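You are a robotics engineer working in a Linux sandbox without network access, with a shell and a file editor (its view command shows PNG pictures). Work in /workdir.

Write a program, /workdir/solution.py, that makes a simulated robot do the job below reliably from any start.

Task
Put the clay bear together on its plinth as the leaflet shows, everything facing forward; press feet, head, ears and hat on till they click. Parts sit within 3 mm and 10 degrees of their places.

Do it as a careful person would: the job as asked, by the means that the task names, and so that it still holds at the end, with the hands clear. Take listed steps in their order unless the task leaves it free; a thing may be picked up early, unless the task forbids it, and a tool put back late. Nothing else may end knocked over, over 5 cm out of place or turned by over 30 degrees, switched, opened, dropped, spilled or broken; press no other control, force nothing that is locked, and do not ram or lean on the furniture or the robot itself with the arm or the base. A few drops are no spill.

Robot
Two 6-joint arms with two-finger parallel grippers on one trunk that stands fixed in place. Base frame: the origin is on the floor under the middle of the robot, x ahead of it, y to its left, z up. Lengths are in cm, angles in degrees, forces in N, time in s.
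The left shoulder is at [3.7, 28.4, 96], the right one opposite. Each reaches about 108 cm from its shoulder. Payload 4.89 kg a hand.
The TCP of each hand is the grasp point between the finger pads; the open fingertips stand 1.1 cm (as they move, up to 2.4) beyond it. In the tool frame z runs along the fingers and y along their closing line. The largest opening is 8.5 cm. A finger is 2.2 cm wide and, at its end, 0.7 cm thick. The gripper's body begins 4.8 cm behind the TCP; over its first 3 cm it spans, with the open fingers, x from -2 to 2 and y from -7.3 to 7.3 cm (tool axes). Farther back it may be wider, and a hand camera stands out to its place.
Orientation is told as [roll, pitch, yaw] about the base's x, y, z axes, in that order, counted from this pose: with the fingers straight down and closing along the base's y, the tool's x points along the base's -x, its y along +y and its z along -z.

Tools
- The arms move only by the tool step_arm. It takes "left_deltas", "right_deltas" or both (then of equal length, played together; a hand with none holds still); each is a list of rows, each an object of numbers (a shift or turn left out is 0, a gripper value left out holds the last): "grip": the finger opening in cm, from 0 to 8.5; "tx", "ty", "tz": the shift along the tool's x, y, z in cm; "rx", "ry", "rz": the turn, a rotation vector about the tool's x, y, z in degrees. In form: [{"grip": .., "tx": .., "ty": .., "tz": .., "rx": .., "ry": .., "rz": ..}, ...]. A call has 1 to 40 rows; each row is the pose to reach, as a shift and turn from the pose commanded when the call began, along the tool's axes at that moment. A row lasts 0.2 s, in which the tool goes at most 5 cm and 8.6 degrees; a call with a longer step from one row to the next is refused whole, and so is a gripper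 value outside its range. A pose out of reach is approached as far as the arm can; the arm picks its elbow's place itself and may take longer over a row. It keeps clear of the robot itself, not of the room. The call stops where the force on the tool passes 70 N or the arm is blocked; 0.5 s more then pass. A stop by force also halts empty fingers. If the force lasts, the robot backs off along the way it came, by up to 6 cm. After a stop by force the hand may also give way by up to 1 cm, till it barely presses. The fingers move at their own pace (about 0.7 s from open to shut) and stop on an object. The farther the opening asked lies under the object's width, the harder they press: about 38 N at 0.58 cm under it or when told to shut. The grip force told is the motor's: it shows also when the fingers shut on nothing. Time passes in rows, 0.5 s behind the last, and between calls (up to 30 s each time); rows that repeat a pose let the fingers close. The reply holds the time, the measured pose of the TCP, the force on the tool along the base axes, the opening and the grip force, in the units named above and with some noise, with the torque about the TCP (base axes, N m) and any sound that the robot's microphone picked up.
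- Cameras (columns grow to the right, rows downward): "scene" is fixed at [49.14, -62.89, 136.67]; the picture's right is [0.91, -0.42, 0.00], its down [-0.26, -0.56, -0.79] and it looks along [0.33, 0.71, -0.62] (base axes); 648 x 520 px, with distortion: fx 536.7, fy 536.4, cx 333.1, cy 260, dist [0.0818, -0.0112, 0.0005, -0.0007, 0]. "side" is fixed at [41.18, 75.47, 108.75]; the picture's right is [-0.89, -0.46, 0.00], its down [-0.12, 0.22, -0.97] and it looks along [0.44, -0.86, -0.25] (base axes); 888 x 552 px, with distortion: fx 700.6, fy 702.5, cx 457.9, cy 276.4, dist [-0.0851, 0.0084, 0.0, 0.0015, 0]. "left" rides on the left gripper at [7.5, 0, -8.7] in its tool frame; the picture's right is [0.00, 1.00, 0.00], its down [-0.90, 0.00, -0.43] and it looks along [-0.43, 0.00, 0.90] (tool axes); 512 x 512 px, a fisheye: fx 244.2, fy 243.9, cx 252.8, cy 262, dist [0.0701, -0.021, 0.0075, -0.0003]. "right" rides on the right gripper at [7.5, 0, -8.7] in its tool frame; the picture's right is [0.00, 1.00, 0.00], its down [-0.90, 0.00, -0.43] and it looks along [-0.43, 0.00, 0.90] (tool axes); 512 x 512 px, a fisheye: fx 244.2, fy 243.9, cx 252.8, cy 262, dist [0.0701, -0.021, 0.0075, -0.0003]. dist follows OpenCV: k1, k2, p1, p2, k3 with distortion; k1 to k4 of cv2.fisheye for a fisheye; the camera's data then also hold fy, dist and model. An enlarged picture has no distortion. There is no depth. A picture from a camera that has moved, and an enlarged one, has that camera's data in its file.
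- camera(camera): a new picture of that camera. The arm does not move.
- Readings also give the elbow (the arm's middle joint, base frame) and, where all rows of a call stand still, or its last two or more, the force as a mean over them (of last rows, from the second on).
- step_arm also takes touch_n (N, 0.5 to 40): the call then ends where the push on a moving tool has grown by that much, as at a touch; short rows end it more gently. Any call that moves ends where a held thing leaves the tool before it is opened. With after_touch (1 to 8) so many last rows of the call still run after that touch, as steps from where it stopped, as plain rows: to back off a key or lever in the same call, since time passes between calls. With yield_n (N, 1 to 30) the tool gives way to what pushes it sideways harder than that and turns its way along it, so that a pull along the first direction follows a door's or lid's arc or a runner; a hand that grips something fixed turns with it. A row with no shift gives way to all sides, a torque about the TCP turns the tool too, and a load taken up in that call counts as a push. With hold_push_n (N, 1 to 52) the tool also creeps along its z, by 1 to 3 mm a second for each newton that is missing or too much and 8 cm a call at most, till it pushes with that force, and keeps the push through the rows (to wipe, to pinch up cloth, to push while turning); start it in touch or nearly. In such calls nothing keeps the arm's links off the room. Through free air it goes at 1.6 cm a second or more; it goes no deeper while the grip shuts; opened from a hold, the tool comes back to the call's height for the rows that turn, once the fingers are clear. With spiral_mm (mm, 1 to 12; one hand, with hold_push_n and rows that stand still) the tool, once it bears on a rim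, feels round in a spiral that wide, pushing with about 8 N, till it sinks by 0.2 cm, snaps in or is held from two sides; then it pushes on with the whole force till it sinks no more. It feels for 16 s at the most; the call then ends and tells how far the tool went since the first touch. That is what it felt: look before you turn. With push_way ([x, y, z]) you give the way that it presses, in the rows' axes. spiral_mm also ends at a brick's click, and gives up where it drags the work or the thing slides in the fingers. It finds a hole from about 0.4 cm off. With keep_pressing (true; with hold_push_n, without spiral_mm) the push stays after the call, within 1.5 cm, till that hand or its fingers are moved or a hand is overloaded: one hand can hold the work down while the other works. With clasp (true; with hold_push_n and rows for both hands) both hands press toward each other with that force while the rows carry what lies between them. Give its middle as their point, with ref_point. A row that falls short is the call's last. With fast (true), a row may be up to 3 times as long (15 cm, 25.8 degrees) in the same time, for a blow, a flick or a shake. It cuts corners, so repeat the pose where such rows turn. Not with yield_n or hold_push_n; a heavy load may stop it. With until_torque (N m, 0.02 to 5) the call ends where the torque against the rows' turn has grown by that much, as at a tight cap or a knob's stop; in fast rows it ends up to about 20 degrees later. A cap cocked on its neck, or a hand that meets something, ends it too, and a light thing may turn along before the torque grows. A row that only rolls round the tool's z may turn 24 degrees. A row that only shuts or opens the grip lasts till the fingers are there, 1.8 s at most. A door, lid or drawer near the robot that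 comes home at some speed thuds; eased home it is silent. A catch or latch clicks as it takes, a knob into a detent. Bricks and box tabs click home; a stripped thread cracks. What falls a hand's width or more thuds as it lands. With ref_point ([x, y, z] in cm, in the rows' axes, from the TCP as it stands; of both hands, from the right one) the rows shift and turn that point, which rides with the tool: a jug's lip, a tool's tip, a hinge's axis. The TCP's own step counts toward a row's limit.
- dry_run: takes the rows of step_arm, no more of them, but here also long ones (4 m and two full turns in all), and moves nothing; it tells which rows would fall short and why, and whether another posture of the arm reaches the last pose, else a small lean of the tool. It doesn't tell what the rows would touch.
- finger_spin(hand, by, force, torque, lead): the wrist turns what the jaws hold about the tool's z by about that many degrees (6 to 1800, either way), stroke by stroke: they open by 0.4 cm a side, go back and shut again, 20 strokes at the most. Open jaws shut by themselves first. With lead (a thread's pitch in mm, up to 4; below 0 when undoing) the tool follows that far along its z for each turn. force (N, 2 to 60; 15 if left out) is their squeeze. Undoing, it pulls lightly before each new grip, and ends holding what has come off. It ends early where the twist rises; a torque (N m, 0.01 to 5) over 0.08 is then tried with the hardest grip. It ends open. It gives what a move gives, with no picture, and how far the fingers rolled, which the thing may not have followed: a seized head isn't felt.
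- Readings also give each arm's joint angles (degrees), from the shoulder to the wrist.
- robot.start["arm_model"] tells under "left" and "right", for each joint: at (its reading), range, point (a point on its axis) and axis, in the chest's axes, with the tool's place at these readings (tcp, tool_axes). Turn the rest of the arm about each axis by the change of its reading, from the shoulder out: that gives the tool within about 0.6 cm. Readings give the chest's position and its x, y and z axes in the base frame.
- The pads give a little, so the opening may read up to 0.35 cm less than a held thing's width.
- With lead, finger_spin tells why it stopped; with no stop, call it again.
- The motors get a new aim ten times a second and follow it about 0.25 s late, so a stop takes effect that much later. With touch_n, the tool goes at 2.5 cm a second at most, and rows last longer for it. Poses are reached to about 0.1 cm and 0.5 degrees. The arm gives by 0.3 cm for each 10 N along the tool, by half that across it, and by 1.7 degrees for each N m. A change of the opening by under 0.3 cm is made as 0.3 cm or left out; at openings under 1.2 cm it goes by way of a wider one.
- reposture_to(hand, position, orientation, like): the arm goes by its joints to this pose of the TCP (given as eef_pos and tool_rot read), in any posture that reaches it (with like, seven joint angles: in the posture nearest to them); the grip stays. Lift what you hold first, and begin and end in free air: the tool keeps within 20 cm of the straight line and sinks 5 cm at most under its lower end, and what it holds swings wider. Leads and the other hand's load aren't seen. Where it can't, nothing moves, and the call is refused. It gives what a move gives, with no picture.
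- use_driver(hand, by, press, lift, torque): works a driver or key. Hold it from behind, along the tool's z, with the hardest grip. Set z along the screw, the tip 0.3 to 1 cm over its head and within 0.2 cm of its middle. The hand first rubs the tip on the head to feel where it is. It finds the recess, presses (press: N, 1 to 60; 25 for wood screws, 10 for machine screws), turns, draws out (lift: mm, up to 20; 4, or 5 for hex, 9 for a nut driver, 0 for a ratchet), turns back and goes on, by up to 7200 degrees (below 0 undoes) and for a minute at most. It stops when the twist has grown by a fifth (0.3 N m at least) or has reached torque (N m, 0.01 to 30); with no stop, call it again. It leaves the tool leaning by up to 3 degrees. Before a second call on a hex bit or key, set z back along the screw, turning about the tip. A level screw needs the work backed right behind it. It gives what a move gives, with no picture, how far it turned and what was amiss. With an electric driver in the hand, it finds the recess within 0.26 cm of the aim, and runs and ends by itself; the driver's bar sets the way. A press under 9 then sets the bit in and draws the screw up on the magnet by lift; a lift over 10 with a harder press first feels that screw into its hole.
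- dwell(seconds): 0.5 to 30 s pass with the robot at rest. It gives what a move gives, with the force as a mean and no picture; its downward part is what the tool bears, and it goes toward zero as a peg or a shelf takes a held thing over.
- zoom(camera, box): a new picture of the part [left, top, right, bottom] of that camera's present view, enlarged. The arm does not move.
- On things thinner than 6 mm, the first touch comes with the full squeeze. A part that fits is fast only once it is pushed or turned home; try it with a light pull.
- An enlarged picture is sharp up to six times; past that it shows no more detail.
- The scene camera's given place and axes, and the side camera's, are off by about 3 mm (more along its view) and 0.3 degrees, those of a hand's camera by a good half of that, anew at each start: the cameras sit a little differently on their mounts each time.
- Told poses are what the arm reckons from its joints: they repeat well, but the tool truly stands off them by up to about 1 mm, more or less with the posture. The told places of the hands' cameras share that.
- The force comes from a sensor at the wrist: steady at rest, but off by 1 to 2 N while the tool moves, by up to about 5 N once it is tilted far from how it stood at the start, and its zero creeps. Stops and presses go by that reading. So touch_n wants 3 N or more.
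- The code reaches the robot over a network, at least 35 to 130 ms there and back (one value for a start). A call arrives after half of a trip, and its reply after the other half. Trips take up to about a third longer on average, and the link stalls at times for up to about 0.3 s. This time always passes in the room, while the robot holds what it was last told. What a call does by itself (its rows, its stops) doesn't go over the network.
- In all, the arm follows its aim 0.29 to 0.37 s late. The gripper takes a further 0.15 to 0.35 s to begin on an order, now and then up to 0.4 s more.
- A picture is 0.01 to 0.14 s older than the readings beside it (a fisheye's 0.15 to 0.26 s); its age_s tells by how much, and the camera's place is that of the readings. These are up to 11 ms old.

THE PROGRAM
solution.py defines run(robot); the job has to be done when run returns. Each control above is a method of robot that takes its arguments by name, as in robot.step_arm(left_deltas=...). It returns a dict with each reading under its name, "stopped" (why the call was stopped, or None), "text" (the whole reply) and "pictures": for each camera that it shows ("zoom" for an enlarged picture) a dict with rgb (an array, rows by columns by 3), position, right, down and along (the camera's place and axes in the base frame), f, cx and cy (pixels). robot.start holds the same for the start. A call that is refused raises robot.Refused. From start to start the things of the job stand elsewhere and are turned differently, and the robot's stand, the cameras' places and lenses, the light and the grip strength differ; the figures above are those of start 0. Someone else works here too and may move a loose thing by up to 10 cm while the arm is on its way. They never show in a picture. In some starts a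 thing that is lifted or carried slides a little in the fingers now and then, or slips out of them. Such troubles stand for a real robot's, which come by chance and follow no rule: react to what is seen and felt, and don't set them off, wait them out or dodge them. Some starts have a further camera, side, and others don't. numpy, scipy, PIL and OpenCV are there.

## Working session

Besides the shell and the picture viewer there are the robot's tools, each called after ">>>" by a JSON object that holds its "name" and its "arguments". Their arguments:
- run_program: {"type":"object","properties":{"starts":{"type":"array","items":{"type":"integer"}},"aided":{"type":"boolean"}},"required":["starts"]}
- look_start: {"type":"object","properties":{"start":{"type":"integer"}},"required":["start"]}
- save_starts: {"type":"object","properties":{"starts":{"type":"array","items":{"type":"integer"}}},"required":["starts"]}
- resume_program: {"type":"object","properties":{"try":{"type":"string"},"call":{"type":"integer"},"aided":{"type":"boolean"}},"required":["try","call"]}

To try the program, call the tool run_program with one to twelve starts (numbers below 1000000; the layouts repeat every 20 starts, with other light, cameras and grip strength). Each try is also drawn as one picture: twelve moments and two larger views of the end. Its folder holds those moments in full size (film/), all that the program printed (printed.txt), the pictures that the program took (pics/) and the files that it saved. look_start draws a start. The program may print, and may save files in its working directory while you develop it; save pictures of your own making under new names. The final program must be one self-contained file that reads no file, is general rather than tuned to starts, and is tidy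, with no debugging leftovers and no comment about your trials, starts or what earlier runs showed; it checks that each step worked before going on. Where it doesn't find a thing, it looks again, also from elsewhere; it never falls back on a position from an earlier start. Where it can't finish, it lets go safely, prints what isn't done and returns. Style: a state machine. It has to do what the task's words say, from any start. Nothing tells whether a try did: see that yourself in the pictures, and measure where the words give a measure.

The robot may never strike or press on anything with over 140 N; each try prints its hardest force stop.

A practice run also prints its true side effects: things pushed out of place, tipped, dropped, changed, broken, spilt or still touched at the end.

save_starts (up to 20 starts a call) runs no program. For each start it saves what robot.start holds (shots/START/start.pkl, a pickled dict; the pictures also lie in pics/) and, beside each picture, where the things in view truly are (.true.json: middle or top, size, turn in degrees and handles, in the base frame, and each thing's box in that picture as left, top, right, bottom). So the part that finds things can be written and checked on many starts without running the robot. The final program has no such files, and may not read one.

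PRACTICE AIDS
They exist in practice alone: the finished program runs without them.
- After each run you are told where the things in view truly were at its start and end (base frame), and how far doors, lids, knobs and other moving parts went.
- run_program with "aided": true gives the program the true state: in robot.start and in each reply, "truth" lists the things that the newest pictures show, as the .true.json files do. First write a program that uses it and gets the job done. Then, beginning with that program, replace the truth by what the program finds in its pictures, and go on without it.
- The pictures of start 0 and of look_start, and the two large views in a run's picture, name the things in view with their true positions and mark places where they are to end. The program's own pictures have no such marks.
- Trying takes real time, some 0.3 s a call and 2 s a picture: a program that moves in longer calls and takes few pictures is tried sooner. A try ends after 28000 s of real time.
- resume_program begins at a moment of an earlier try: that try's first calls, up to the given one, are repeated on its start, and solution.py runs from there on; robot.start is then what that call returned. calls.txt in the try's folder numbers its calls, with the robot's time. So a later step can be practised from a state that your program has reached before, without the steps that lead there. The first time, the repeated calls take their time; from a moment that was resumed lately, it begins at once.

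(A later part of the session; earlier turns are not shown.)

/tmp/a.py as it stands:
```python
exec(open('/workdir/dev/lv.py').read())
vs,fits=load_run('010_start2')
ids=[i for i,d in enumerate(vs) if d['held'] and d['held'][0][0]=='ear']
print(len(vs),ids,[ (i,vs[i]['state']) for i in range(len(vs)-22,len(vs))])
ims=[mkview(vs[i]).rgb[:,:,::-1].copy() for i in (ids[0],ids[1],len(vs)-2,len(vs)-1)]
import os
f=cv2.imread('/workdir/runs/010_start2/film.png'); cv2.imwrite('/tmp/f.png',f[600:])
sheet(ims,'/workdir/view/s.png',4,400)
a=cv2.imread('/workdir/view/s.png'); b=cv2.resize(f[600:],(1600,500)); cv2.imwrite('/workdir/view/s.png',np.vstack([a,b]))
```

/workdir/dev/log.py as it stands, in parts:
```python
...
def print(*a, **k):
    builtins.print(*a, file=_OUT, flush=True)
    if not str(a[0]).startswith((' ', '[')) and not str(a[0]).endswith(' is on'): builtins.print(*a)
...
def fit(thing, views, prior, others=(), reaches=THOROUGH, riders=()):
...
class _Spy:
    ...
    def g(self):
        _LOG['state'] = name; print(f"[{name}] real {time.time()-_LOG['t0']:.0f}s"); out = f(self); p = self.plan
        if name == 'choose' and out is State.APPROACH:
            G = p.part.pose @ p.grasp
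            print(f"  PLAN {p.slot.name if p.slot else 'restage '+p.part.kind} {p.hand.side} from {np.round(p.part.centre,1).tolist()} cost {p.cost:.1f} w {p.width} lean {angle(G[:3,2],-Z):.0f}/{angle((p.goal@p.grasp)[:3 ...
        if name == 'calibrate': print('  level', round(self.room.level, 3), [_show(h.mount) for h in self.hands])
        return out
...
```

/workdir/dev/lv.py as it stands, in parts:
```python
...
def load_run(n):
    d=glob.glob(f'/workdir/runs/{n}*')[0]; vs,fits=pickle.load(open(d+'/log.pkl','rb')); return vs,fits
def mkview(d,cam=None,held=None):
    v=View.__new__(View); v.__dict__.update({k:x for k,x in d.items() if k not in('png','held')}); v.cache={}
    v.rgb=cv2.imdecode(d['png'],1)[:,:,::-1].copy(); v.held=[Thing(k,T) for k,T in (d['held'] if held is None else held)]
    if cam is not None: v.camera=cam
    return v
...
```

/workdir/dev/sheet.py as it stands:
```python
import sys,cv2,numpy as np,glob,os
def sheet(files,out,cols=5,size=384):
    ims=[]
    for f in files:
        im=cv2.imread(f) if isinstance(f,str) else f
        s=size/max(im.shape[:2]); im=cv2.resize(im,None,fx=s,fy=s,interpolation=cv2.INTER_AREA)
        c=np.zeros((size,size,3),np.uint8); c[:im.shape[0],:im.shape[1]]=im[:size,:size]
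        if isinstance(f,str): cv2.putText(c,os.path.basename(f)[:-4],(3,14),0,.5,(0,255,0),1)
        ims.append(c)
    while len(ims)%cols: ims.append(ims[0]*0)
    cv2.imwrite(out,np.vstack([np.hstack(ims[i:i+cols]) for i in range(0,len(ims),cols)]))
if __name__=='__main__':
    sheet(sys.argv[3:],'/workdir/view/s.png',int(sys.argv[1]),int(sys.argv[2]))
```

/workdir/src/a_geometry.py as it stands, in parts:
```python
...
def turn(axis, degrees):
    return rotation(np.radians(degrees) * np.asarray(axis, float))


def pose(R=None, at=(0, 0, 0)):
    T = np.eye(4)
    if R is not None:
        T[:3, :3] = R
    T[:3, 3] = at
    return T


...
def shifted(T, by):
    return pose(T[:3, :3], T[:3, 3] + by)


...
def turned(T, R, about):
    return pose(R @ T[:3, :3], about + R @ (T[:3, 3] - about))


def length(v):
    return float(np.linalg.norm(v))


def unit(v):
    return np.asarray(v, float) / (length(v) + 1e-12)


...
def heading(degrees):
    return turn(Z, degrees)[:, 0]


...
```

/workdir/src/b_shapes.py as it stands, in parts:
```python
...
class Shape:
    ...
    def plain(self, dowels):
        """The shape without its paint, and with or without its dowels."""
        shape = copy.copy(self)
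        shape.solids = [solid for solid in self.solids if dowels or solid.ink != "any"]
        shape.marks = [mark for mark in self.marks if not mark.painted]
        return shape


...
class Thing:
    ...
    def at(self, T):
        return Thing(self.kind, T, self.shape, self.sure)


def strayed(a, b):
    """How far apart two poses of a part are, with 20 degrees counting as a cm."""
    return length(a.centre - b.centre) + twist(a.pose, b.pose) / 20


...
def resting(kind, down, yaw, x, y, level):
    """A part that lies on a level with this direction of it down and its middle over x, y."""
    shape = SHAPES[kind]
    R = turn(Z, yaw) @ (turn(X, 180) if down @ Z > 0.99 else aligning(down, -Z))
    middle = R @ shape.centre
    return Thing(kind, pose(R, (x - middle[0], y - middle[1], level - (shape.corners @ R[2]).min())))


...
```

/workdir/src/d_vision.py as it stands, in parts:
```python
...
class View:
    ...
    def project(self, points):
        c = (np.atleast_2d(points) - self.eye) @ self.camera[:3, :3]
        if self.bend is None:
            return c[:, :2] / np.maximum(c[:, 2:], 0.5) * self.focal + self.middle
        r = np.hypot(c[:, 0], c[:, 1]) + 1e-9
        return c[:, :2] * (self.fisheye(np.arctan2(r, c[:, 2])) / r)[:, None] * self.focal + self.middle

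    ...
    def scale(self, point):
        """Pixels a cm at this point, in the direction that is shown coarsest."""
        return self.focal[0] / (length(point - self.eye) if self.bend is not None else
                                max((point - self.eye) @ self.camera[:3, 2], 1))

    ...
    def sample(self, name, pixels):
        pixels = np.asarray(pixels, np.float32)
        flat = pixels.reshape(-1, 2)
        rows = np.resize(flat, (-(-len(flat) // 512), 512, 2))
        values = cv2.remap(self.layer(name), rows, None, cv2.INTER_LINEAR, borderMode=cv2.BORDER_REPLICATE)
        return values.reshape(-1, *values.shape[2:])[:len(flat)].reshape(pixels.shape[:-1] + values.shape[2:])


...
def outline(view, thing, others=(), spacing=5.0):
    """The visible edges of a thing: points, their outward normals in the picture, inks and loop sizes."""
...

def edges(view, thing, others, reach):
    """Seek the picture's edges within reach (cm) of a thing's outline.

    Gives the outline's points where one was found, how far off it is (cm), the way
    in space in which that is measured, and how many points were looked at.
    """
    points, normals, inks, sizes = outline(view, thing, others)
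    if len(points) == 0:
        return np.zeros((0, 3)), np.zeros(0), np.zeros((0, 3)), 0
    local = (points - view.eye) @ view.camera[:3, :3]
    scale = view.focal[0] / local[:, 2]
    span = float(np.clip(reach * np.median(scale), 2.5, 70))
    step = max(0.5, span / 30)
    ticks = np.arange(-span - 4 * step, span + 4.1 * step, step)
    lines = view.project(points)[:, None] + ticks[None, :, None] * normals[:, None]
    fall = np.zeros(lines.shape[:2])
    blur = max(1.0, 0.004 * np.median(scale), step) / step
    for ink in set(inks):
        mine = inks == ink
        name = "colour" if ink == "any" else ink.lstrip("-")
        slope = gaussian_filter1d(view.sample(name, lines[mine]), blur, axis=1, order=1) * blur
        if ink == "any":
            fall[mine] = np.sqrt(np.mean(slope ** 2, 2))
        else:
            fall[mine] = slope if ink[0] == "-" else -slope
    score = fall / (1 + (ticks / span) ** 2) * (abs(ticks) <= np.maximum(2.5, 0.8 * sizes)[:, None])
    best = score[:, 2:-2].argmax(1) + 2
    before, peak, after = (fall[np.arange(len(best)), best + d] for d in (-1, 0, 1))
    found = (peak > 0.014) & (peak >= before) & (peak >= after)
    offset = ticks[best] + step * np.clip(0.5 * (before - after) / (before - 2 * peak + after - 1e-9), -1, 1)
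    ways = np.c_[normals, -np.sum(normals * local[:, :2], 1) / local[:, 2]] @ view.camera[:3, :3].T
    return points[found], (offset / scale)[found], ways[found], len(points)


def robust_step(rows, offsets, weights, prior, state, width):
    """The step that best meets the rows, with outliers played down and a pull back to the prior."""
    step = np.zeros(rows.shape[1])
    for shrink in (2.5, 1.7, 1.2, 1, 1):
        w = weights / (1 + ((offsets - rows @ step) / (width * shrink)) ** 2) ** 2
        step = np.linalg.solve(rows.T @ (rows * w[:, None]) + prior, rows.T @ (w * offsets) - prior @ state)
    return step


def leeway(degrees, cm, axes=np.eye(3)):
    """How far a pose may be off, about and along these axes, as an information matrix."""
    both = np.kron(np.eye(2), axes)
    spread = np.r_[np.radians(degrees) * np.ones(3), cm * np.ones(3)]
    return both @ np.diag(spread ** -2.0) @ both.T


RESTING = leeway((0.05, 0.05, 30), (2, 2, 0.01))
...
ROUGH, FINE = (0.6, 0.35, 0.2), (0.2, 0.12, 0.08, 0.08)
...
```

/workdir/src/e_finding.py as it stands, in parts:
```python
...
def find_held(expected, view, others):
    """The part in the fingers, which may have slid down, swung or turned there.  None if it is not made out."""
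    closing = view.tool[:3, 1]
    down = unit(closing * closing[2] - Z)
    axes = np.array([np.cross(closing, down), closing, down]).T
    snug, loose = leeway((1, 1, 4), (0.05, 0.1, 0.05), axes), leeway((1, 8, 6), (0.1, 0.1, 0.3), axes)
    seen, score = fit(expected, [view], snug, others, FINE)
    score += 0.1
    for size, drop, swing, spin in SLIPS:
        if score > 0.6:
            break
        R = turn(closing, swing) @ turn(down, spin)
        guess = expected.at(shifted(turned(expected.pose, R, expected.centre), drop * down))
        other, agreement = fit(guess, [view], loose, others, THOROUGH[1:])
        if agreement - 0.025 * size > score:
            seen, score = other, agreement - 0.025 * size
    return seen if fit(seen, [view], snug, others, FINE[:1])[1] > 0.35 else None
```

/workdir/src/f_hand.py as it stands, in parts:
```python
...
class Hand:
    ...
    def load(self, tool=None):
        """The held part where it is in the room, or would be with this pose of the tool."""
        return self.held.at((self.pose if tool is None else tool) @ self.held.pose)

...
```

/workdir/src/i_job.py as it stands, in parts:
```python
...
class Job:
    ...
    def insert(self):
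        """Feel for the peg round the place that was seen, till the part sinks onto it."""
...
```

```bash
cd /workdir && export OMP_NUM_THREADS=1 && cat dev/load.py | head -20; mkdir -p /tmp/p; 
mk(){ python3 - "$1" "$2" "$3" <<'E'
import sys,re
s=open('/workdir/src/d_vision.py').read()
f=s[s.index('def edges('):s.index('def robust_step')]
f=f.replace('blur = max(1.0,','blur = max(%s,'%sys.argv[2]).replace('peak > 0.014','peak > %s'%sys.argv[3])
open('/tmp/p/%s.py'%sys.argv[1],'w').write(f)
E
}
mk a 1.0 0.007; mk b 1.6 0.014; mk c 2.2 0.014; mk d 1.6 0.009
(for p in a b; do echo == $p; python3 dev/ib.py "014*" /tmp/p/$p.py | tail -1; done) > /tmp/o1 & (for p in c d; do echo == $p; python3 dev/ib.py "014*" /tmp/p/$p.py | tail -1; done) > /tmp/o2; wait; cat /tmp/o1 /tmp/o2
```

```text
import glob,sys
sys.path.insert(0,'/workdir/dev')
for f in sorted(glob.glob('/workdir/src/[a-z]_*.py')): exec(compile(open(f).read(),f,'exec'),globals())
import pickle,time
from sheet import sheet
np.set_printoptions(precision=3,suppress=True,linewidth=160)
def draw(view,things,others=(),k=2):
    im=cv2.resize(view.rgb[:,:,::-1],None,fx=k,fy=k)
    for t in things:
        p=outline(view,t,[o for o in list(things)+list(others) if o is not t])[0]
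        for u in view.project(p): cv2.circle(im,tuple(int(round(c*k+(k-1)/2)) for c in u),k,(0,255,0),-1)
    return im
== a
{'sure right': 120, 'unsure WRONG': 5, 'unsure right': 19, 'missed': 9, 'ghost none': 33, 'ghost SURE': 4, 'ghost unsure': 7} 33
== b
{'sure right': 112, 'unsure WRONG': 2, 'unsure right': 18, 'missed': 21, 'ghost none': 38, 'ghost unsure': 6} 31
== c
{'sure right': 103, 'unsure WRONG': 3, 'missed': 24, 'unsure right': 23, 'ghost none': 38, 'ghost SURE': 1, 'ghost unsure': 5} 30
== d
{'sure right': 112, 'unsure WRONG': 2, 'unsure right': 18, 'missed': 21, 'ghost none': 36, 'ghost unsure': 8} 30
```

```bash
cd /workdir && export OMP_NUM_THREADS=1 && cat > dev/h6.py <<'E'
exec(open('/workdir/dev/lv.py').read().split("if __name__")[0])
V,Fs=load_run('014_start34')
for vi in (31,32):
    v=mkview(V[vi]); th=resting('foot',-Z,82,65.76,27.9,73.47); th=Thing('foot',th.pose,th.shape.plain(dowels=True)); th=fit(th,[v],RESTING,[],ROUGH)[0]
    print(v.scale(th.centre), v.rgb.shape)
    pts,nrm,inks,sizes=outline(v,th); px=v.project(pts)
    ticks=np.arange(-9,9.1,0.5)
    for j in range(0,len(pts),len(pts)//14):
        prof=v.sample('red',px[j]+ticks[:,None]*nrm[j]); s=-gaussian_filter1d(prof,2,order=1)*2
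        print(inks[j],nrm[j].round(1),'in %.2f out %.2f'%(prof[0],prof[-1]),'peak at %.1f %.3f'%(ticks[s.argmax()],s.max()), np.round(s[6:-6:2]*1000).astype(int))
E
python3 dev/h6.py
```

```text
30.70390090195397 (512, 512, 3)
red [1. 0.] in 0.49 out -0.15 peak at -0.5 0.105 [ 20  29  40  55  78 100 103  83  52  26  11   7   5]
red [0.9 0.5] in 0.50 out -0.20 peak at -0.5 0.138 [ 15  25  38  59  93 128 137 106  58  21   4   2   1]
red [0.5 0.8] in 0.50 out -0.22 peak at 0.0 0.143 [ 14  21  33  56  92 131 143 113  65  27   6   0   0]
red [0.1 1. ] in 0.46 out -0.20 peak at -0.5 0.139 [ 14  20  31  54  93 132 135  98  49  17   4  -1  -2]
red [-0.3  0.9] in 0.41 out -0.22 peak at -0.5 0.130 [ 15  16  24  46  83 121 128  94  48  17   4   0   0]
red [-0.9  0.5] in 0.38 out -0.22 peak at -0.5 0.114 [ 15  18  26  45  77 107 112  87  50  22   9   3   1]
red [-1.   0.1] in 0.35 out -0.13 peak at -0.5 0.093 [10 15 24 41 66 89 90 69 39 16  7  3  1]
red [-1. -0.] in 0.30 out -0.11 peak at -0.5 0.083 [ 1 10 24 44 68 83 78 56 30 13  5  1  1]
red [-0.9 -0.4] in 0.22 out -0.13 peak at -1.5 0.047 [21 26 32 40 46 44 34 24 16 10  7  5  5]
red [-0.5 -0.9] in 0.19 out -0.19 peak at -0.5 0.046 [15 15 19 29 41 46 45 41 34 23 13  7  4]
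red [-0.1 -1. ] in 0.22 out -0.19 peak at -0.5 0.067 [10 10 15 28 46 63 67 55 35 18  9  6  5]
red [ 0.2 -1. ] in 0.26 out -0.18 peak at -0.5 0.069 [13 12 16 30 51 67 66 51 35 21 13  9  8]
red [ 0.7 -0.7] in 0.30 out -0.15 peak at 0.0 0.051 [18 22 25 30 40 49 51 46 37 26 18 15 14]
red [ 1.  -0.2] in 0.36 out -0.11 peak at -1.5 0.062 [22 30 39 50 60 60 49 37 27 19 11  6  4]
red [ 1. -0.] in 0.47 out -0.11 peak at -0.5 0.099 [18 23 31 49 75 96 97 77 49 23 10  6  4]
31.28628592200791 (512, 512, 3)
red [1.  0.1] in 0.47 out -0.09 peak at -0.5 0.096 [15 21 30 46 70 92 94 75 48 26 12  5  2]
red [1.  0.3] in 0.46 out -0.15 peak at -0.5 0.108 [ 14  23  36  56  82 104 104  81  49  25  11   4   2]
red [0.7 0.8] in 0.45 out -0.19 peak at -1.0 0.123 [ 14  24  42  70 102 123 110  72  33  11   3   1   1]
red [0.2 1. ] in 0.41 out -0.19 peak at -1.5 0.116 [ 23  35  55  84 111 113  83  44  18   6   1  -2  -2]
red [-0.3  1. ] in 0.37 out -0.20 peak at -1.0 0.102 [ 16  25  42  66  89 102  93  62  27   8   3   2   1]
red [-0.6  0.8] in 0.37 out -0.15 peak at -1.5 0.097 [16 21 36 63 90 96 76 45 23 11  5  2  1]
red [-1.   0.3] in 0.34 out -0.11 peak at -0.5 0.087 [ 8 13 23 42 68 85 82 61 35 15  5  1  1]
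red [-1.  0.] in 0.33 out -0.11 peak at 0.0 0.089 [-1  2 12 29 55 80 89 73 45 22 10  6  4]
red [-1.  -0.1] in 0.30 out -0.11 peak at -0.5 0.078 [ 0  6 16 33 55 74 78 63 39 17  6  4  4]
red [-0.8 -0.5] in 0.31 out -0.16 peak at -2.5 0.048 [35 39 43 47 47 41 30 21 20 20 17 13 11]
red [-0.3 -0.9] in 0.25 out -0.17 peak at -1.0 0.040 [31 32 34 35 38 40 37 31 24 19 13  6  1]
red [ 0. -1.] in 0.27 out -0.16 peak at -0.5 0.037 [32 31 31 32 34 37 36 32 27 23 17 11  6]
red [ 0.5 -0.9] in 0.32 out -0.15 peak at -1.0 0.044 [30 32 35 37 41 44 41 33 27 22 17 12  8]
red [ 0.8 -0.6] in 0.40 out -0.11 peak at -2.0 0.057 [38 43 49 55 57 52 41 31 24 18 10  5  5]
red [ 1.  -0.1] in 0.41 out -0.08 peak at -0.5 0.089 [11 21 33 51 74 89 85 67 44 23  9  2  0]
```

```bash
cd /workdir && export OMP_NUM_THREADS=1 && 
mk(){ python3 - "$1" "$2" "$3" <<'E'
import sys,re
s=open('/workdir/src/d_vision.py').read()
f=s[s.index('def edges('):s.index('def robust_step')]
f=f.replace('blur = max(1.0,','blur = max(%s,'%sys.argv[2]).replace('peak > 0.014','peak > %s'%sys.argv[3])
f=f.replace("score = fall / (1","crest = (fall >= np.roll(fall, 1, 1)) & (fall >= np.roll(fall, -1, 1))\n    score = crest * fall / (1")
open('/tmp/p/%s.py'%sys.argv[1],'w').write(f)
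E
}
mk a 1.0 0.014; mk b 1.0 0.02; 
(for p in a ; do echo == $p; python3 dev/ib.py "014*" /tmp/p/$p.py ; done) > /tmp/o1 & (for p in b; do echo == $p; python3 dev/ib.py "014*" /tmp/p/$p.py | tail -1; done) > /tmp/o2; wait; cat /tmp/o1 /tmp/o2; cat dev/log.py
```

```text
== a
start32 [6] [] unsure WRONG head [ 55.378 -26.084  76.115] 1 20 | bear head [55.2, -26.0, 76.1] 0 -160.0
start32 [6] [] unsure WRONG head [ 55.141 -26.06   76.072] 1 20 | bear head [55.2, -26.0, 76.1] 0 -160.0
{'sure right': 144, 'unsure WRONG': 2, 'unsure right': 7, 'ghost none': 29, 'ghost unsure': 13, 'ghost SURE': 2} 32
== b
{'sure right': 141, 'unsure WRONG': 2, 'unsure right': 10, 'ghost none': 28, 'ghost unsure': 14, 'ghost SURE': 2} 33


# ===== development logging only
import pickle, time, traceback, sys
import builtins
_OUT = open('log.txt', 'w') if __name__ != '__main__' else None
def print(*a, **k):
    builtins.print(*a, file=_OUT, flush=True)
    if not str(a[0]).startswith((' ', '[')) and not str(a[0]).endswith(' is on'): builtins.print(*a)
_LOG = dict(views=[], fits=[], n=0, t0=time.time())
def _show(T): return f"{np.round(T[:3,3],2).tolist()} r{np.round(np.degrees(rotation_vector(T)),1).tolist()}"
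def _vid(view):
    for i, (rgb, _) in enumerate(_LOG['views']):
        if rgb is view.rgb: return i
    return -1
_view = Hand.view
def _hview(self, reply, name):
    v = _view(self, reply, name); d = {k: x for k, x in v.__dict__.items() if k not in ('cache', 'rgb', 'held')}
    d['held'] = [(t.kind, t.pose) for t in v.held]; d['side'] = self.side; d['truth'] = _LOG.get('truth'); d['state'] = _LOG.get('state'); d['png'] = cv2.imencode('.jpg', v.rgb[:, :, ::-1], [1, 97, cv2.IMWRITE_JPEG_SAMPLING_FACTOR, cv2.IMWRITE_JPEG_SAMPLING_FACTOR_444])[1]
    _LOG['views'].append((v.rgb, d)); return v
Hand.view = _hview
_fit = fit
def _err(f):
    T = [t for t in _LOG.get('truth') or [] if t['name'].split()[-1] == f.kind]
    if not T: return ''
    t = min(T, key=lambda t: length(f.centre - t['centre'])); return f"ERR {np.round(f.centre - t['centre'], 2).tolist()} y{t['yaw']:.0f}t{t['tilt']}"
def fit(thing, views, prior, others=(), reaches=THOROUGH, riders=()):
    f, a = _fit(thing, views, prior, others, reaches, riders); who = sys._getframe(1).f_code.co_name
    if who not in ('rate', '<listcomp>'):
        who2 = sys._getframe(2).f_code.co_name; ids = [_vid(v) for v in views]; P = lambda L: [(t.kind, t.pose) for t in L]
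        _LOG['fits'].append(dict(who=who, kind=thing.kind, start=thing.pose, end=f.pose, a=a, views=ids, cams=[v.camera for v in views], held=[P(v.held) for v in views], prior=prior, others=P(others), riders=P(riders), reaches=reaches))
        d = f.centre - thing.centre; r = np.degrees(rotation_vector(f.pose @ inverse(thing.pose)))
        if who == 'find_held': A = views[0].tool[:3, :3]; d, r = d @ A, r @ A
        line = f"    #{len(_LOG['fits'])-1} {who2 if who == '<genexpr>' else who} {thing.kind} v{ids} a={a:.2f} d={np.round(d,2).tolist()} r={np.round(r,1).tolist()} yaw {bearing(f.pose[:3,0]):.1f} {_err(f)}"
        if who == 'find_held': _LOG.setdefault('hold', []).append((a, line))
        elif who != 'plinth_yaws': print(line)
    return f, a
_identify = identify
def identify(views, colour, at, room, fallen=()):
    t = _identify(views, colour, at, room, fallen); level, known = room.level, room.things(); _LOG["fits"].append(dict(who="identify", views=[_vid(v) for v in views], cams=[v.camera for v in views], colour=colour, at=at, level=level, known=[(k.kind, k.pose) for k in known], fallen=list(fallen)))
    print(f"    identify {colour} {np.round(at,1).tolist()} v{[_vid(v) for v in views]} {fallen or str()} ->", t and (_err(t),) +  (t.kind, bool(t.sure), np.round(t.centre, 1).tolist(), np.round(-t.pose[2, :3], 1).tolist(), round(bearing(t.pose[:3, 0])))); return t
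_send = Hand.send
def _hsend(self, rows, **o):
    out = _send(self, rows, **o); r = self.readings; _LOG['n'] += 1
    want = None
    print(f"    {self.side[0]} {len(rows)} rows {o or ''} t={r['t']} p={r[self.side+'_eef_pos']} F={r[self.side+'_wrist_force']} w={self.width} sq={r[self.side+'_finger_force']}", (out or '')[:75], _LOG.pop('extra', '')); return out
Hand.send = _hsend
class _Spy:
    def __init__(s, r): s._r = r
    def __getattr__(s, k): return getattr(s._r, k)
    def zoom(s, **k):
        r = s._r.zoom(**k); t = r.get('truth'); _LOG['truth'] = t.get('things') if isinstance(t, dict) else t; return r
    def step_arm(s, **k):
        r = s._r.step_arm(**k)
        e = {a: str(b)[:110] for a, b in r.items() if a not in ('text', 'pictures', 'truth', 'stopped', 't', 'stops so far') and not a.startswith(('left_', 'right_', 'chest', 'stopped in', 'left joints', 'right joints')) and 'joints allow' not in a}
        if e: _LOG['extra'] = e
        return r
_held = find_held
def find_held(expected, view, others):
    _LOG['hold'] = []; s = _held(expected, view, others); H = _LOG['hold']; A = view.tool[:3, :3]
    print(H[0][1], f'rough {H[-1][0]:.2f}'); H.pop()
    if len(H) > 1: print(f"      searched {len(H)}: " + (f"net {np.round((s.centre - expected.centre) @ A, 2).tolist()} {np.round(np.degrees(rotation_vector(s.pose @ inverse(expected.pose))) @ A).tolist()} yaw {bearing(s.pose[:3,0]):.0f} {_err(s)}" if s else 'NONE') + f" best {max(H[1:])[0]:.2f}")
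    _LOG.setdefault('holds', []).append(dict(view=_vid(view), state=_LOG['state'], kind=expected.kind, start=expected.pose, end=s and s.pose, others=[(t.kind, t.pose) for t in others], cam=view.camera, n=len(H)))
    return s
_depth = Job.depth
def _jdepth(self):
    d = _depth(self); m = self.room.misfit(self.plan.slot, self.plan.hand.load())
    if sys._getframe(1).f_code.co_name in ('peck', 'press'): print(f"      depth {d:.2f} to_go {m[0]:.2f} beside {m[1]:.2f} turned {m[2]:.1f}")
    return d
Job.depth = _jdepth
_judge = Job.judge
def _jjudge(self, slot, part):
    print('      judge', slot.name, part and np.round(self.room.misfit(slot, part), 2).tolist()); return _judge(self, slot, part)
Job.judge = _jjudge
def _wrap(name):
    f = getattr(Job, name)
    def g(self):
        _LOG['state'] = name; print(f"[{name}] real {time.time()-_LOG['t0']:.0f}s"); out = f(self); p = self.plan
        if name == 'choose' and out is State.APPROACH:
            G = p.part.pose @ p.grasp
            print(f"  PLAN {p.slot.name if p.slot else 'restage '+p.part.kind} {p.hand.side} from {np.round(p.part.centre,1).tolist()} cost {p.cost:.1f} w {p.width} lean {angle(G[:3,2],-Z):.0f}/{angle((p.goal@p.grasp)[:3,2],-Z):.0f} tip {np.round(apply(p.grasp,fingertip(p.width)*Z),2).tolist()}")
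        if name == 'calibrate': print('  level', round(self.room.level, 3), [_show(h.mount) for h in self.hands])
        return out
    setattr(Job, name, g)
for _s in State:
    if _s is not State.DONE: _wrap(_s.name.lower())
def run(robot):
    job = Job(_Spy(robot))
    try: job.run()
    except Exception: print(traceback.format_exc())
    pickle.dump(([d for _, d in _LOG['views']], _LOG['fits']), open('log.pkl', 'wb')); pickle.dump(_LOG.get('holds'), open('holds.pkl', 'wb'))
    print('END troubles', job.troubles, 'mounted', len(job.room.mounted), 'real', round(time.time() - _LOG['t0']))
```

```bash
cd /workdir && export OMP_NUM_THREADS=1 && ls dev; cat > dev/fb.py <<'E'
# fit benchmark: fb.py "RUNGLOB" [patch]  -> agreement of logged fits, and of fits begun 2-3 cm beside the thing
exec(open('/workdir/dev/lv.py').read().split("if __name__")[0])
if len(sys.argv)>2: exec(open(sys.argv[2]).read())
from collections import defaultdict
A=defaultdict(list); N=defaultdict(list); E=defaultdict(list); rng=np.random.default_rng(0); t0=time.time()
for d in sorted(glob.glob('/workdir/runs/'+sys.argv[1])):
    V,Fs=pickle.load(open(d+'/log.pkl','rb')); cache={}
    for f in Fs:
        if f['who'] in('identify','plinth_yaws','find_leaflets','find_held') or 'kind' not in f or -1 in f['views']: continue
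        views=[mkview(V[i],c,h) for i,c,h in zip(f['views'],f['cams'],f['held'])]
        for v in views: v.play=0.4 if np.allclose(v.camera,v.told) else 0.05
        st=V[f['views'][-1]]['state']; key=f"{st}/{f['who']}/{f['reaches'][-1]}"
        P=lambda L:[Thing(k,T) for k,T in L]
        th=Thing(f['kind'],f['start']); g,a=fit(th,views,f['prior'],P(f['others']),f['reaches'],P(f['riders'])); A[key].append(a)
        if st in('approach',) :
            T=[t for t in V[f['views'][-1]]['truth'] or [] if t['name'].split()[-1]==g.kind]
            if T: t=min(T,key=lambda t:length(g.centre-t['centre'])); E[key].append(length((g.centre-t['centre'])[:2]))
        s=heading(rng.uniform(0,360))*rng.uniform(1.5,3) if st not in('inspect','review') or g.kind=='plinth' else unit(rng.normal(size=3))*1.5
        S=pose(None,s); g2,a2=fit(th.at(S@th.pose),views,f['prior'],P(f['others']),f['reaches'],[r.at(S@r.pose) for r in P(f['riders'])])
        if length(g2.centre-g.centre)>0.5: N[key].append(a2)
for k in sorted(A):
    print(f"{k:32s} n={len(A[k]):4d} right",np.percentile(A[k],[0,2,10,50]).round(2),' beside',np.percentile(N[k] or [0],[50,90,98,100]).round(2), ('err '+str(np.percentile(E[k],[50,90,100]).round(3))) if E[k] else '')
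print(round(time.time()-t0))
E
python3 dev/fb.py "012*" > /tmp/o1 & python3 dev/fb.py "012*" /tmp/p/a.py > /tmp/o2; wait; cat /tmp/o1 /tmp/o2
```

```text
base.py
build.sh
c1.py
c2.py
drop.py
e1.py
e2.py
ed.py
grid.py
h1.py
h2.py
h3.py
h4.py
h5.py
h6.py
ib.py
load.py
log.py
lv.py
mv.py
p1.py
p2.py
p3.py
p4.py
p5.py
pr.sh
r1.py
shapefit.py
shapefit2.py
shapefit3.py
sheet.py
sum.sh
t1.py
t2.py
t3.py
t4.py
t5.py
t6.py
truth.py
x1.py
x2.py
x3.py
x4.py
x5.py
x6.py
align/fit_figure/0.08            n= 196 right [0.37 0.39 0.42 0.52]  beside [0.   0.03 0.04 0.06] 
align/fit_figure/0.2             n= 196 right [0.43 0.45 0.54 0.74]  beside [0.04 0.08 0.1  0.18] 
align/track/0.08                 n=  96 right [0.34 0.36 0.42 0.54]  beside [0.   0.   0.08 0.13] 
approach/approach/0.08           n= 134 right [0.   0.   0.47 0.66]  beside [0.   0.   0.11 0.22] err [0.08  0.159 8.55 ]
calibrate/<genexpr>/0.08         n=  60 right [0.43 0.45 0.48 0.6 ]  beside [0.   0.11 0.17 0.18] 
grasp/<genexpr>/0.08             n= 254 right [0.23 0.28 0.39 0.55]  beside [0.   0.09 0.73 1.  ] 
insert/fit_figure/0.08           n=  21 right [0.27 0.28 0.31 0.46]  beside [0.   0.   0.06 0.11] 
insert/fit_figure/0.2            n=  21 right [0.63 0.63 0.68 0.77]  beside [0.03 0.15 0.19 0.22] 
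insert/track/0.08                n=  21 right [0. 0. 0. 0.]  beside [0. 0. 0. 0.] 
inspect/<genexpr>/0.08           n= 190 right [0.   0.31 0.43 0.59]  beside [0.   0.08 0.22 0.48] 
inspect/fit_figure/0.08          n=  95 right [0.25 0.31 0.37 0.48]  beside [0.   0.03 0.06 0.1 ] 
inspect/fit_figure/0.2           n=  95 right [0.41 0.59 0.7  0.77]  beside [0.05 0.11 0.13 0.15] 
inspect/track/0.08               n=  47 right [0.11 0.16 0.47 0.62]  beside [0.   0.07 0.09 0.09] 
review/<genexpr>/0.08            n= 126 right [0.28 0.3  0.48 0.6 ]  beside [0.   0.   0.26 0.31] 
review/fit_figure/0.08           n=   9 right [0.3  0.31 0.37 0.45]  beside [0.03 0.03 0.03 0.04] 
review/fit_figure/0.2            n=   9 right [0.58 0.59 0.61 0.66]  beside [0.06 0.06 0.07 0.07] 
survey/find_figure/0.3           n=  30 right [0.4  0.4  0.43 0.48]  beside [0.11 0.16 0.33 0.34] 
survey/fit_figure/0.12           n= 182 right [0.16 0.18 0.22 0.45]  beside [0.03 0.09 0.13 0.18] 
193
align/fit_figure/0.08            n= 196 right [0.75 0.8  0.84 0.9 ]  beside [0.07 0.14 0.18 0.2 ] 
align/fit_figure/0.2             n= 196 right [0.76 0.81 0.86 0.92]  beside [0.1  0.15 0.18 0.28] 
align/track/0.08                 n=  96 right [0.82 0.83 0.87 0.95]  beside [0.06 0.13 0.22 0.31] 
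approach/approach/0.08           n= 134 right [0.   0.   0.84 0.93]  beside [0.   0.14 0.18 0.25] err [0.079 0.16  8.55 ]
calibrate/<genexpr>/0.08         n=  60 right [0.75 0.76 0.85 0.91]  beside [0.09 0.19 0.25 0.26] 
grasp/<genexpr>/0.08             n= 254 right [0.47 0.55 0.62 0.78]  beside [0.04 0.18 0.84 1.  ] 
insert/fit_figure/0.08           n=  21 right [0.57 0.6  0.66 0.81]  beside [0.06 0.15 0.23 0.25] 
insert/fit_figure/0.2            n=  21 right [0.77 0.78 0.81 0.94]  beside [0.12 0.22 0.28 0.28] 
insert/track/0.08                n=  21 right [0. 0. 0. 0.]  beside [0.   0.43 0.65 0.66] 
inspect/<genexpr>/0.08           n= 190 right [0.16 0.82 0.88 0.94]  beside [0.1  0.34 0.81 1.  ] 
inspect/fit_figure/0.08          n=  95 right [0.51 0.63 0.69 0.86]  beside [0.05 0.08 0.15 0.16] 
inspect/fit_figure/0.2           n=  95 right [0.53 0.83 0.87 0.93]  beside [0.1  0.16 0.19 0.22] 
inspect/track/0.08               n=  47 right [0.77 0.85 0.88 0.95]  beside [0.06 0.19 0.27 0.28] 
review/<genexpr>/0.08            n= 126 right [0.74 0.75 0.79 0.93]  beside [0.26 0.59 0.78 0.84] 
review/fit_figure/0.08           n=   9 right [0.88 0.88 0.89 0.91]  beside [0.12 0.14 0.16 0.16] 
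review/fit_figure/0.2            n=   9 right [0.89 0.89 0.9  0.91]  beside [0.14 0.17 0.18 0.18] 
survey/find_figure/0.3           n=  30 right [0.66 0.67 0.69 0.77]  beside [0.39 0.6  0.69 0.72] 
survey/fit_figure/0.12           n= 182 right [0.29 0.32 0.37 0.71]  beside [0.09 0.17 0.22 0.32] 
211
```

```bash
cd /workdir && for f in h1 h2 h3; do echo "--- $f"; cat dev/$f.py; done; cat dev/drop.py; cat dev/sum.sh; ls runs | sed 's/_start.*//' | uniq -c
```

```text
--- h1
exec(open('/workdir/dev/lv.py').read())
run=sys.argv[1]; colour=sys.argv[2]; at=np.array(eval(sys.argv[3]),float); ids=eval(sys.argv[4])
V,Fs=load_run(run)
level=float([l for l in open(glob.glob(f'/workdir/runs/{run}*')[0]+'/log.txt') if ' level' in l][0].split()[1])
ims=[]
print([t for t in V[ids[-1]]['truth'] if length(np.subtract(t['centre'],at))<5])
for i in ids:
    v=mkview(V[i])
    G=guesses(v,colour,at,level,[])
    R=[(rate(t,[v],[]),m,t) for m,t in G[:6]]
    for (s,f,_),m,t in R[:4]: print(i,round(m,3),t.kind,t.centre,-t.pose[2,:3],'->',round(s,2),f.centre,round(bearing(f.pose[:3,0])))
    f=max(R,key=lambda r:r[0][0])[0][1]
    ims.append(cv2.resize(draw(v,[f],k=1),(400,400)))
cv2.imwrite('/workdir/view/s.png',np.hstack(ims))
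--- h2
exec(open('/workdir/dev/lv.py').read())
cases=[('013_start32',(90.2,17.6,74.4),(48,49,50),'body'),('013_start32',(90.6,17.3,74.4),(55,56),'body'),
('013_start31',(76.5,5.4,74.4),(53,54,59),'body'),('013_start31',(74.6,6.7,76.1),(54,59,60),'body'),
('013_start33',(78.8,8.0,74.4),(92,93,117),'body'),('013_start33',(79.3,14.1,74.4),(106,107,119),'body'),('013_start33',(79.3,7.8,74.4),(128,129,137),'body'),('013_start33',(75.5,32.2,74.4),(50,51,70),'foot')]
ims=[]; L={}
_rate=rate
def rate(t,v,o):
    r=_rate(t,v,o)
    if len(sys.argv)>1: print('    ',t.kind,round(r[0],2),r[1].centre,-r[1].pose[2,:3],round(bearing(r[1].pose[:3,0])),round(r[2],2))
    return r
if len(sys.argv)>1: cases=[cases[int(sys.argv[1])]]*5
for run,at,ids,kind in cases:
    V,Fs=L[run]=L.get(run) or load_run(run); at=np.array(at)
    level=float([l for l in open(glob.glob(f'/workdir/runs/{run}*')[0]+'/log.txt') if ' level' in l][0].split()[1])
    f=[f for f in Fs if f['who']=='fit_figure' and max(f['views'])<ids[-1] and f['a']>0.5][-1]
    known=[Thing('plinth',f['end'])]+[Thing(k,f['end']@inverse(f['start'])@T) for k,T in f['riders']]
    views=[mkview(V[i]) for i in ids]; t0=time.time()
    lv=level+1.8*(length((at-known[0].pose[:3,3])[:2])<5.9)
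    room=Room(); room.level=level; room.plinth=known[0]; room.loose=known[1:]; t=identify(views,'red',at,room,[kind]); tr=min((x for x in V[ids[-1]]['truth'] if kind in x['name']),key=lambda x:length(at-x['centre']))
    print(run,ids,t and (t.kind,t.sure,t.centre,round(angle(t.pose[:3,2],Z)),round(bearing(t.pose[:3,0]))),tr['centre'],tr['tilt'],tr['yaw'],round(time.time()-t0,1))
    ims.append(cv2.resize(draw(views[-1],[t] if t else [],known,k=1),(400,400)))
cv2.imwrite('/workdir/view/s.png',np.vstack([np.hstack(ims[:4]),np.hstack(ims[4:])]))
--- h3
exec(open('/workdir/dev/lv.py').read())
V,Fs=load_run('013_start32'); views=[mkview(V[i]) for i in (48,49,50)]
ims=[]
for d,yaw in (((0.3,-0.95,0),-73),((-0.3,-0.95,0),-73)):
    t=resting('body',unit(d),0,88.96,17.8,73.42); t=t.at(turned(t.pose,turn(Z,yaw-bearing(t.pose[:3,0])),t.centre))
    f,a=fit(t,views,FALLEN,[],(0.8,)+THOROUGH); print(a,f.centre,-f.pose[2,:3],[fit(f,[v],LYING,[],FINE)[1] for v in views])
    ims.append(draw(views[2],[f],k=1))
    p,off,w,n=edges(views[2],f,[],0.25)
    for q,o in zip(apply(inverse(f.pose),p)[::9],off[::9]):
        if len(ims)==1: print(q.round(1),round(o,2),end='; ')
    print()
cv2.imwrite('/workdir/view/s.png',np.hstack(ims))


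# ===== practice only: let some parts fall half way through their carry
_travel = Job.travel
def _dtravel(self, hand, goal, width=None, then=()):
    if 'drops' not in _LOG:
        rng = np.random.default_rng(int(abs(sum(self.robot.start['left_eef_pos'])) * 100))
        _LOG['drops'] = list(rng.permutation(list(COLOURS))[:4]); _LOG['rng'] = rng; print('drops', [str(k) for k in _LOG['drops']])
    if hand.held and hand.held.kind in _LOG['drops']:
        _LOG['drops'].remove(hand.held.kind)
        way = self.planner.route(hand, goal, hand.width)
        if way:
            n = int(len(way) * _LOG['rng'].uniform(0.15, 0.8)) + 1
            hand.follow(way[:n]); c = hand.load().centre; hand.grip(hand.width + 1.5); hand.grip(0)
            print('dropped', hand.held.kind, np.round(c, 1).tolist()); self.check_hold(hand)
    return _travel(self, hand, goal, width, then)
Job.travel = _dtravel
#!/bin/bash
for r in "$@"; do echo "== $(basename $(ls -d /workdir/runs/$r*))"; grep -n "^[a-z_]*: \|END\|mm short\|restage\|Traceback\|Error\|Not done\|searched" /workdir/runs/$r*/log.txt | sed -e 's/ cost.*//' -e 's/searched.*net/searched net/' | cut -c1-110 | head -${N:-25}; done
      1 002
      1 003
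      1 004
      1 005
      1 006
     10 007
      1 008
      1 009
      3 010
     10 011
     10 012
      5 013
      6 014
```

```bash
cd /workdir && export OMP_NUM_THREADS=1 && python3 - <<'E'
import sys; sys.path.insert(0,'/workdir/dev'); from ed import F
F('d').rep('''    score = fall / (1 + (ticks / span) ** 2) * (abs(ticks) <= np.maximum(2.5, 0.8 * sizes)[:, None])
''','''    crest = (fall >= np.roll(fall, 1, 1)) & (fall >= np.roll(fall, -1, 1))
    score = crest * fall / (1 + (ticks / span) ** 2) * (abs(ticks) <= np.maximum(2.5, 0.8 * sizes)[:, None])
''').rep("found = (peak > 0.014) & (peak >= before) & (peak >= after)","found = (peak > 0.014) & (score[np.arange(len(best)), best] > 0)").rep("< tolerance) / looked","< tolerance) / max(looked, 30)")
E
cat > dev/hb.py <<'E'
# hold benchmark
exec(open('/workdir/dev/lv.py').read().split("if __name__")[0])
if len(sys.argv)>2: exec(open(sys.argv[2]).read())
from collections import defaultdict
A=defaultdict(list); rng=np.random.default_rng(0); t0=time.time(); bad=Counter()
for d in sorted(glob.glob('/workdir/runs/'+sys.argv[1])):
    V,Fs=pickle.load(open(d+'/log.pkl','rb')); H=pickle.load(open(d+'/holds.pkl','rb')) or []
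    for h in H:
        if h['end'] is None: continue
        v=mkview(V[h['view']],h['cam'],[]); v.play=0.05; O=[Thing(k,T) for k,T in h['others']]
        e=Thing(h['kind'],h['start']); ref=Thing(h['kind'],h['end'])
        closing=v.tool[:3,1]; down=unit(closing*closing[2]-Z); axes=np.array([np.cross(closing,down),closing,down]).T
        snug=leeway((1,1,4),(0.05,0.1,0.05),axes)
        r,a=fit(ref,[v],snug,O,FINE); A['right '+e.kind].append(a); A['rough '+e.kind].append(fit(r,[v],snug,O,FINE[:1])[1])
        s=find_held(e,v,O); 
        if s is None or strayed(s,r)>0.1: print(d[-11:],h['view'],e.kind,'plain',s and round(strayed(s,r),2),round(a,2))
        # synthetic slip: the part is expected higher / unswung
        drop=rng.choice([0.25,0.5,1.0,1.6]); sw=rng.choice([0,0,12,-20]) if drop<0.9 else 0
        e2=r.at(shifted(turned(r.pose,turn(closing,-sw),r.centre),-drop*down))
        A['slid '+e.kind].append(fit(e2,[v],snug,O,FINE)[1])
        s=find_held(e2,v,O); k='none' if s is None else 'ok' if strayed(s,r)<0.15 else 'near' if strayed(s,r)<0.3 else 'WRONG'; bad[k]+=1
        if k in('WRONG',): print(d[-11:],h['view'],e.kind,drop,sw,k,round(strayed(s,r),2),round(fit(s,[v],snug,O,FINE)[1],2),round(a,2))
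for k in sorted(A): print(f"{k:14s} n={len(A[k])}",np.percentile(A[k],[0,5,50,95,100]).round(2))
print(dict(bad),round(time.time()-t0))
E
cat > /tmp/p/h.py <<'E'
s=open('/workdir/src/e_finding.py').read(); s=s[s.index('def find_held'):]
exec(s.replace('score > 0.6','score > 0.87').replace('> 0.35 else','> 0.55 else'))
E
python3 dev/hb.py "012_start2[0-4]*" > /tmp/o1 & python3 dev/hb.py "012_start2[0-4]*" /tmp/p/h.py > /tmp/o2; wait; tail -45 /tmp/o1; echo; grep -v "^right\|^rough\|^slid" /tmp/o2
```

```text
012_start21 105 ear plain 1.37 0.77
012_start21 110 ear 0.5 -20 WRONG 0.49 0.84 0.82
012_start21 112 ear 0.25 12 WRONG 0.78 0.86 0.97
012_start21 129 hat 1.0 0 WRONG 1.0 0.59 0.92
012_start22 42 foot 1.6 0 WRONG 0.34 0.93 0.93
012_start22 62 arm 0.5 0 WRONG 0.46 0.72 0.75
012_start22 87 ear 0.5 0 WRONG 0.47 0.81 0.85
012_start22 89 ear 1.0 0 WRONG 0.39 0.8 0.82
012_start22 99 ear 0.5 -20 WRONG 0.94 0.83 0.92
012_start22 104 hat 0.5 -20 WRONG 1.44 0.78 0.88
012_start22 107 hat 0.5 0 WRONG 0.4 0.81 0.78
012_start23 43 body plain 0.89 0.49
012_start23 45 body plain 0.57 0.82
012_start23 46 body plain 0.58 0.79
012_start23 71 collar plain 0.11 0.72
012_start23 88 head 1.6 0 WRONG 1.74 0.64 0.9
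012_start23 105 ear 0.25 12 WRONG 0.79 0.51 0.92
012_start23 110 ear 1.6 0 WRONG 1.01 0.76 0.9
012_start24 37 foot 1.6 0 WRONG 0.44 0.83 0.8
012_start24 39 foot 1.0 0 WRONG 0.39 0.77 0.75
012_start24 86 ear 1.0 0 WRONG 0.51 0.71 0.86
012_start24 91 ear 1.6 0 WRONG 0.68 0.87 0.84
012_start24 101 hat 0.25 12 WRONG 0.82 0.57 0.93
right arm      n=20 [0.65 0.72 0.77 0.83 0.84]
right body     n=13 [0.49 0.63 0.78 0.87 0.89]
right collar   n=12 [0.61 0.67 0.81 0.85 0.86]
right ear      n=35 [0.62 0.67 0.84 0.94 0.99]
right foot     n=21 [0.75 0.78 0.9  0.97 0.98]
right hat      n=15 [0.5  0.52 0.74 0.92 0.93]
right head     n=10 [0.87 0.87 0.9  0.93 0.93]
rough arm      n=20 [0.65 0.7  0.83 0.91 0.92]
rough body     n=13 [0.61 0.71 0.85 0.92 0.92]
rough collar   n=12 [0.75 0.8  0.9  0.94 0.96]
rough ear      n=35 [0.63 0.71 0.89 0.94 0.99]
rough foot     n=21 [0.85 0.86 0.94 0.99 0.99]
rough hat      n=15 [0.52 0.53 0.8  0.97 0.99]
rough head     n=10 [0.9  0.9  0.93 0.98 0.99]
slid arm       n=20 [0.07 0.12 0.2  0.75 0.83]
slid body      n=13 [0.19 0.21 0.39 0.78 0.79]
slid collar    n=12 [0.06 0.06 0.1  0.4  0.4 ]
slid ear       n=35 [0.   0.   0.18 0.81 0.9 ]
slid foot      n=21 [0.   0.07 0.17 0.84 0.9 ]
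slid hat       n=15 [0.   0.   0.08 0.67 0.78]
slid head      n=10 [0.36 0.36 0.41 0.72 0.93]
{'WRONG': 21, 'ok': 64, 'near': 41} 18

012_start20 30 foot 1.6 0 WRONG 0.38 0.9 0.9
012_start20 32 foot 1.0 0 WRONG 0.47 0.82 0.78
012_start20 89 ear 0.5 -20 WRONG 1.56 0.7 0.75
012_start20 104 hat plain 0.19 0.64
012_start21 87 ear plain 0.55 0.74
012_start21 105 ear plain 1.37 0.77
012_start21 107 ear 1.0 0 WRONG 0.33 0.82 0.77
012_start21 110 ear 0.5 -20 WRONG 0.49 0.84 0.82
012_start21 112 ear 0.25 12 WRONG 0.78 0.86 0.97
012_start21 129 hat 1.0 0 WRONG 0.52 0.92 0.92
012_start22 42 foot 1.6 0 WRONG 0.34 0.93 0.93
012_start22 87 ear 0.5 0 WRONG 0.47 0.81 0.85
012_start22 89 ear 1.0 0 WRONG 0.39 0.8 0.82
012_start22 99 ear 0.5 -20 WRONG 1.11 0.92 0.92
012_start22 104 hat 0.5 -20 WRONG 1.44 0.78 0.88
012_start23 43 body plain 0.89 0.49
012_start23 71 collar plain 0.11 0.72
012_start23 108 ear 1.0 0 WRONG 0.55 0.7 0.64
012_start23 118 hat plain None 0.5
012_start23 120 hat plain None 0.53
012_start24 37 foot 1.6 0 WRONG 0.44 0.83 0.8
012_start24 39 foot 1.0 0 WRONG 0.71 0.83 0.75
012_start24 84 ear 1.0 0 WRONG 0.36 0.87 0.77
012_start24 91 ear 1.6 0 WRONG 0.68 0.87 0.84
{'WRONG': 17, 'ok': 71, 'near': 36, 'none': 2} 60
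```

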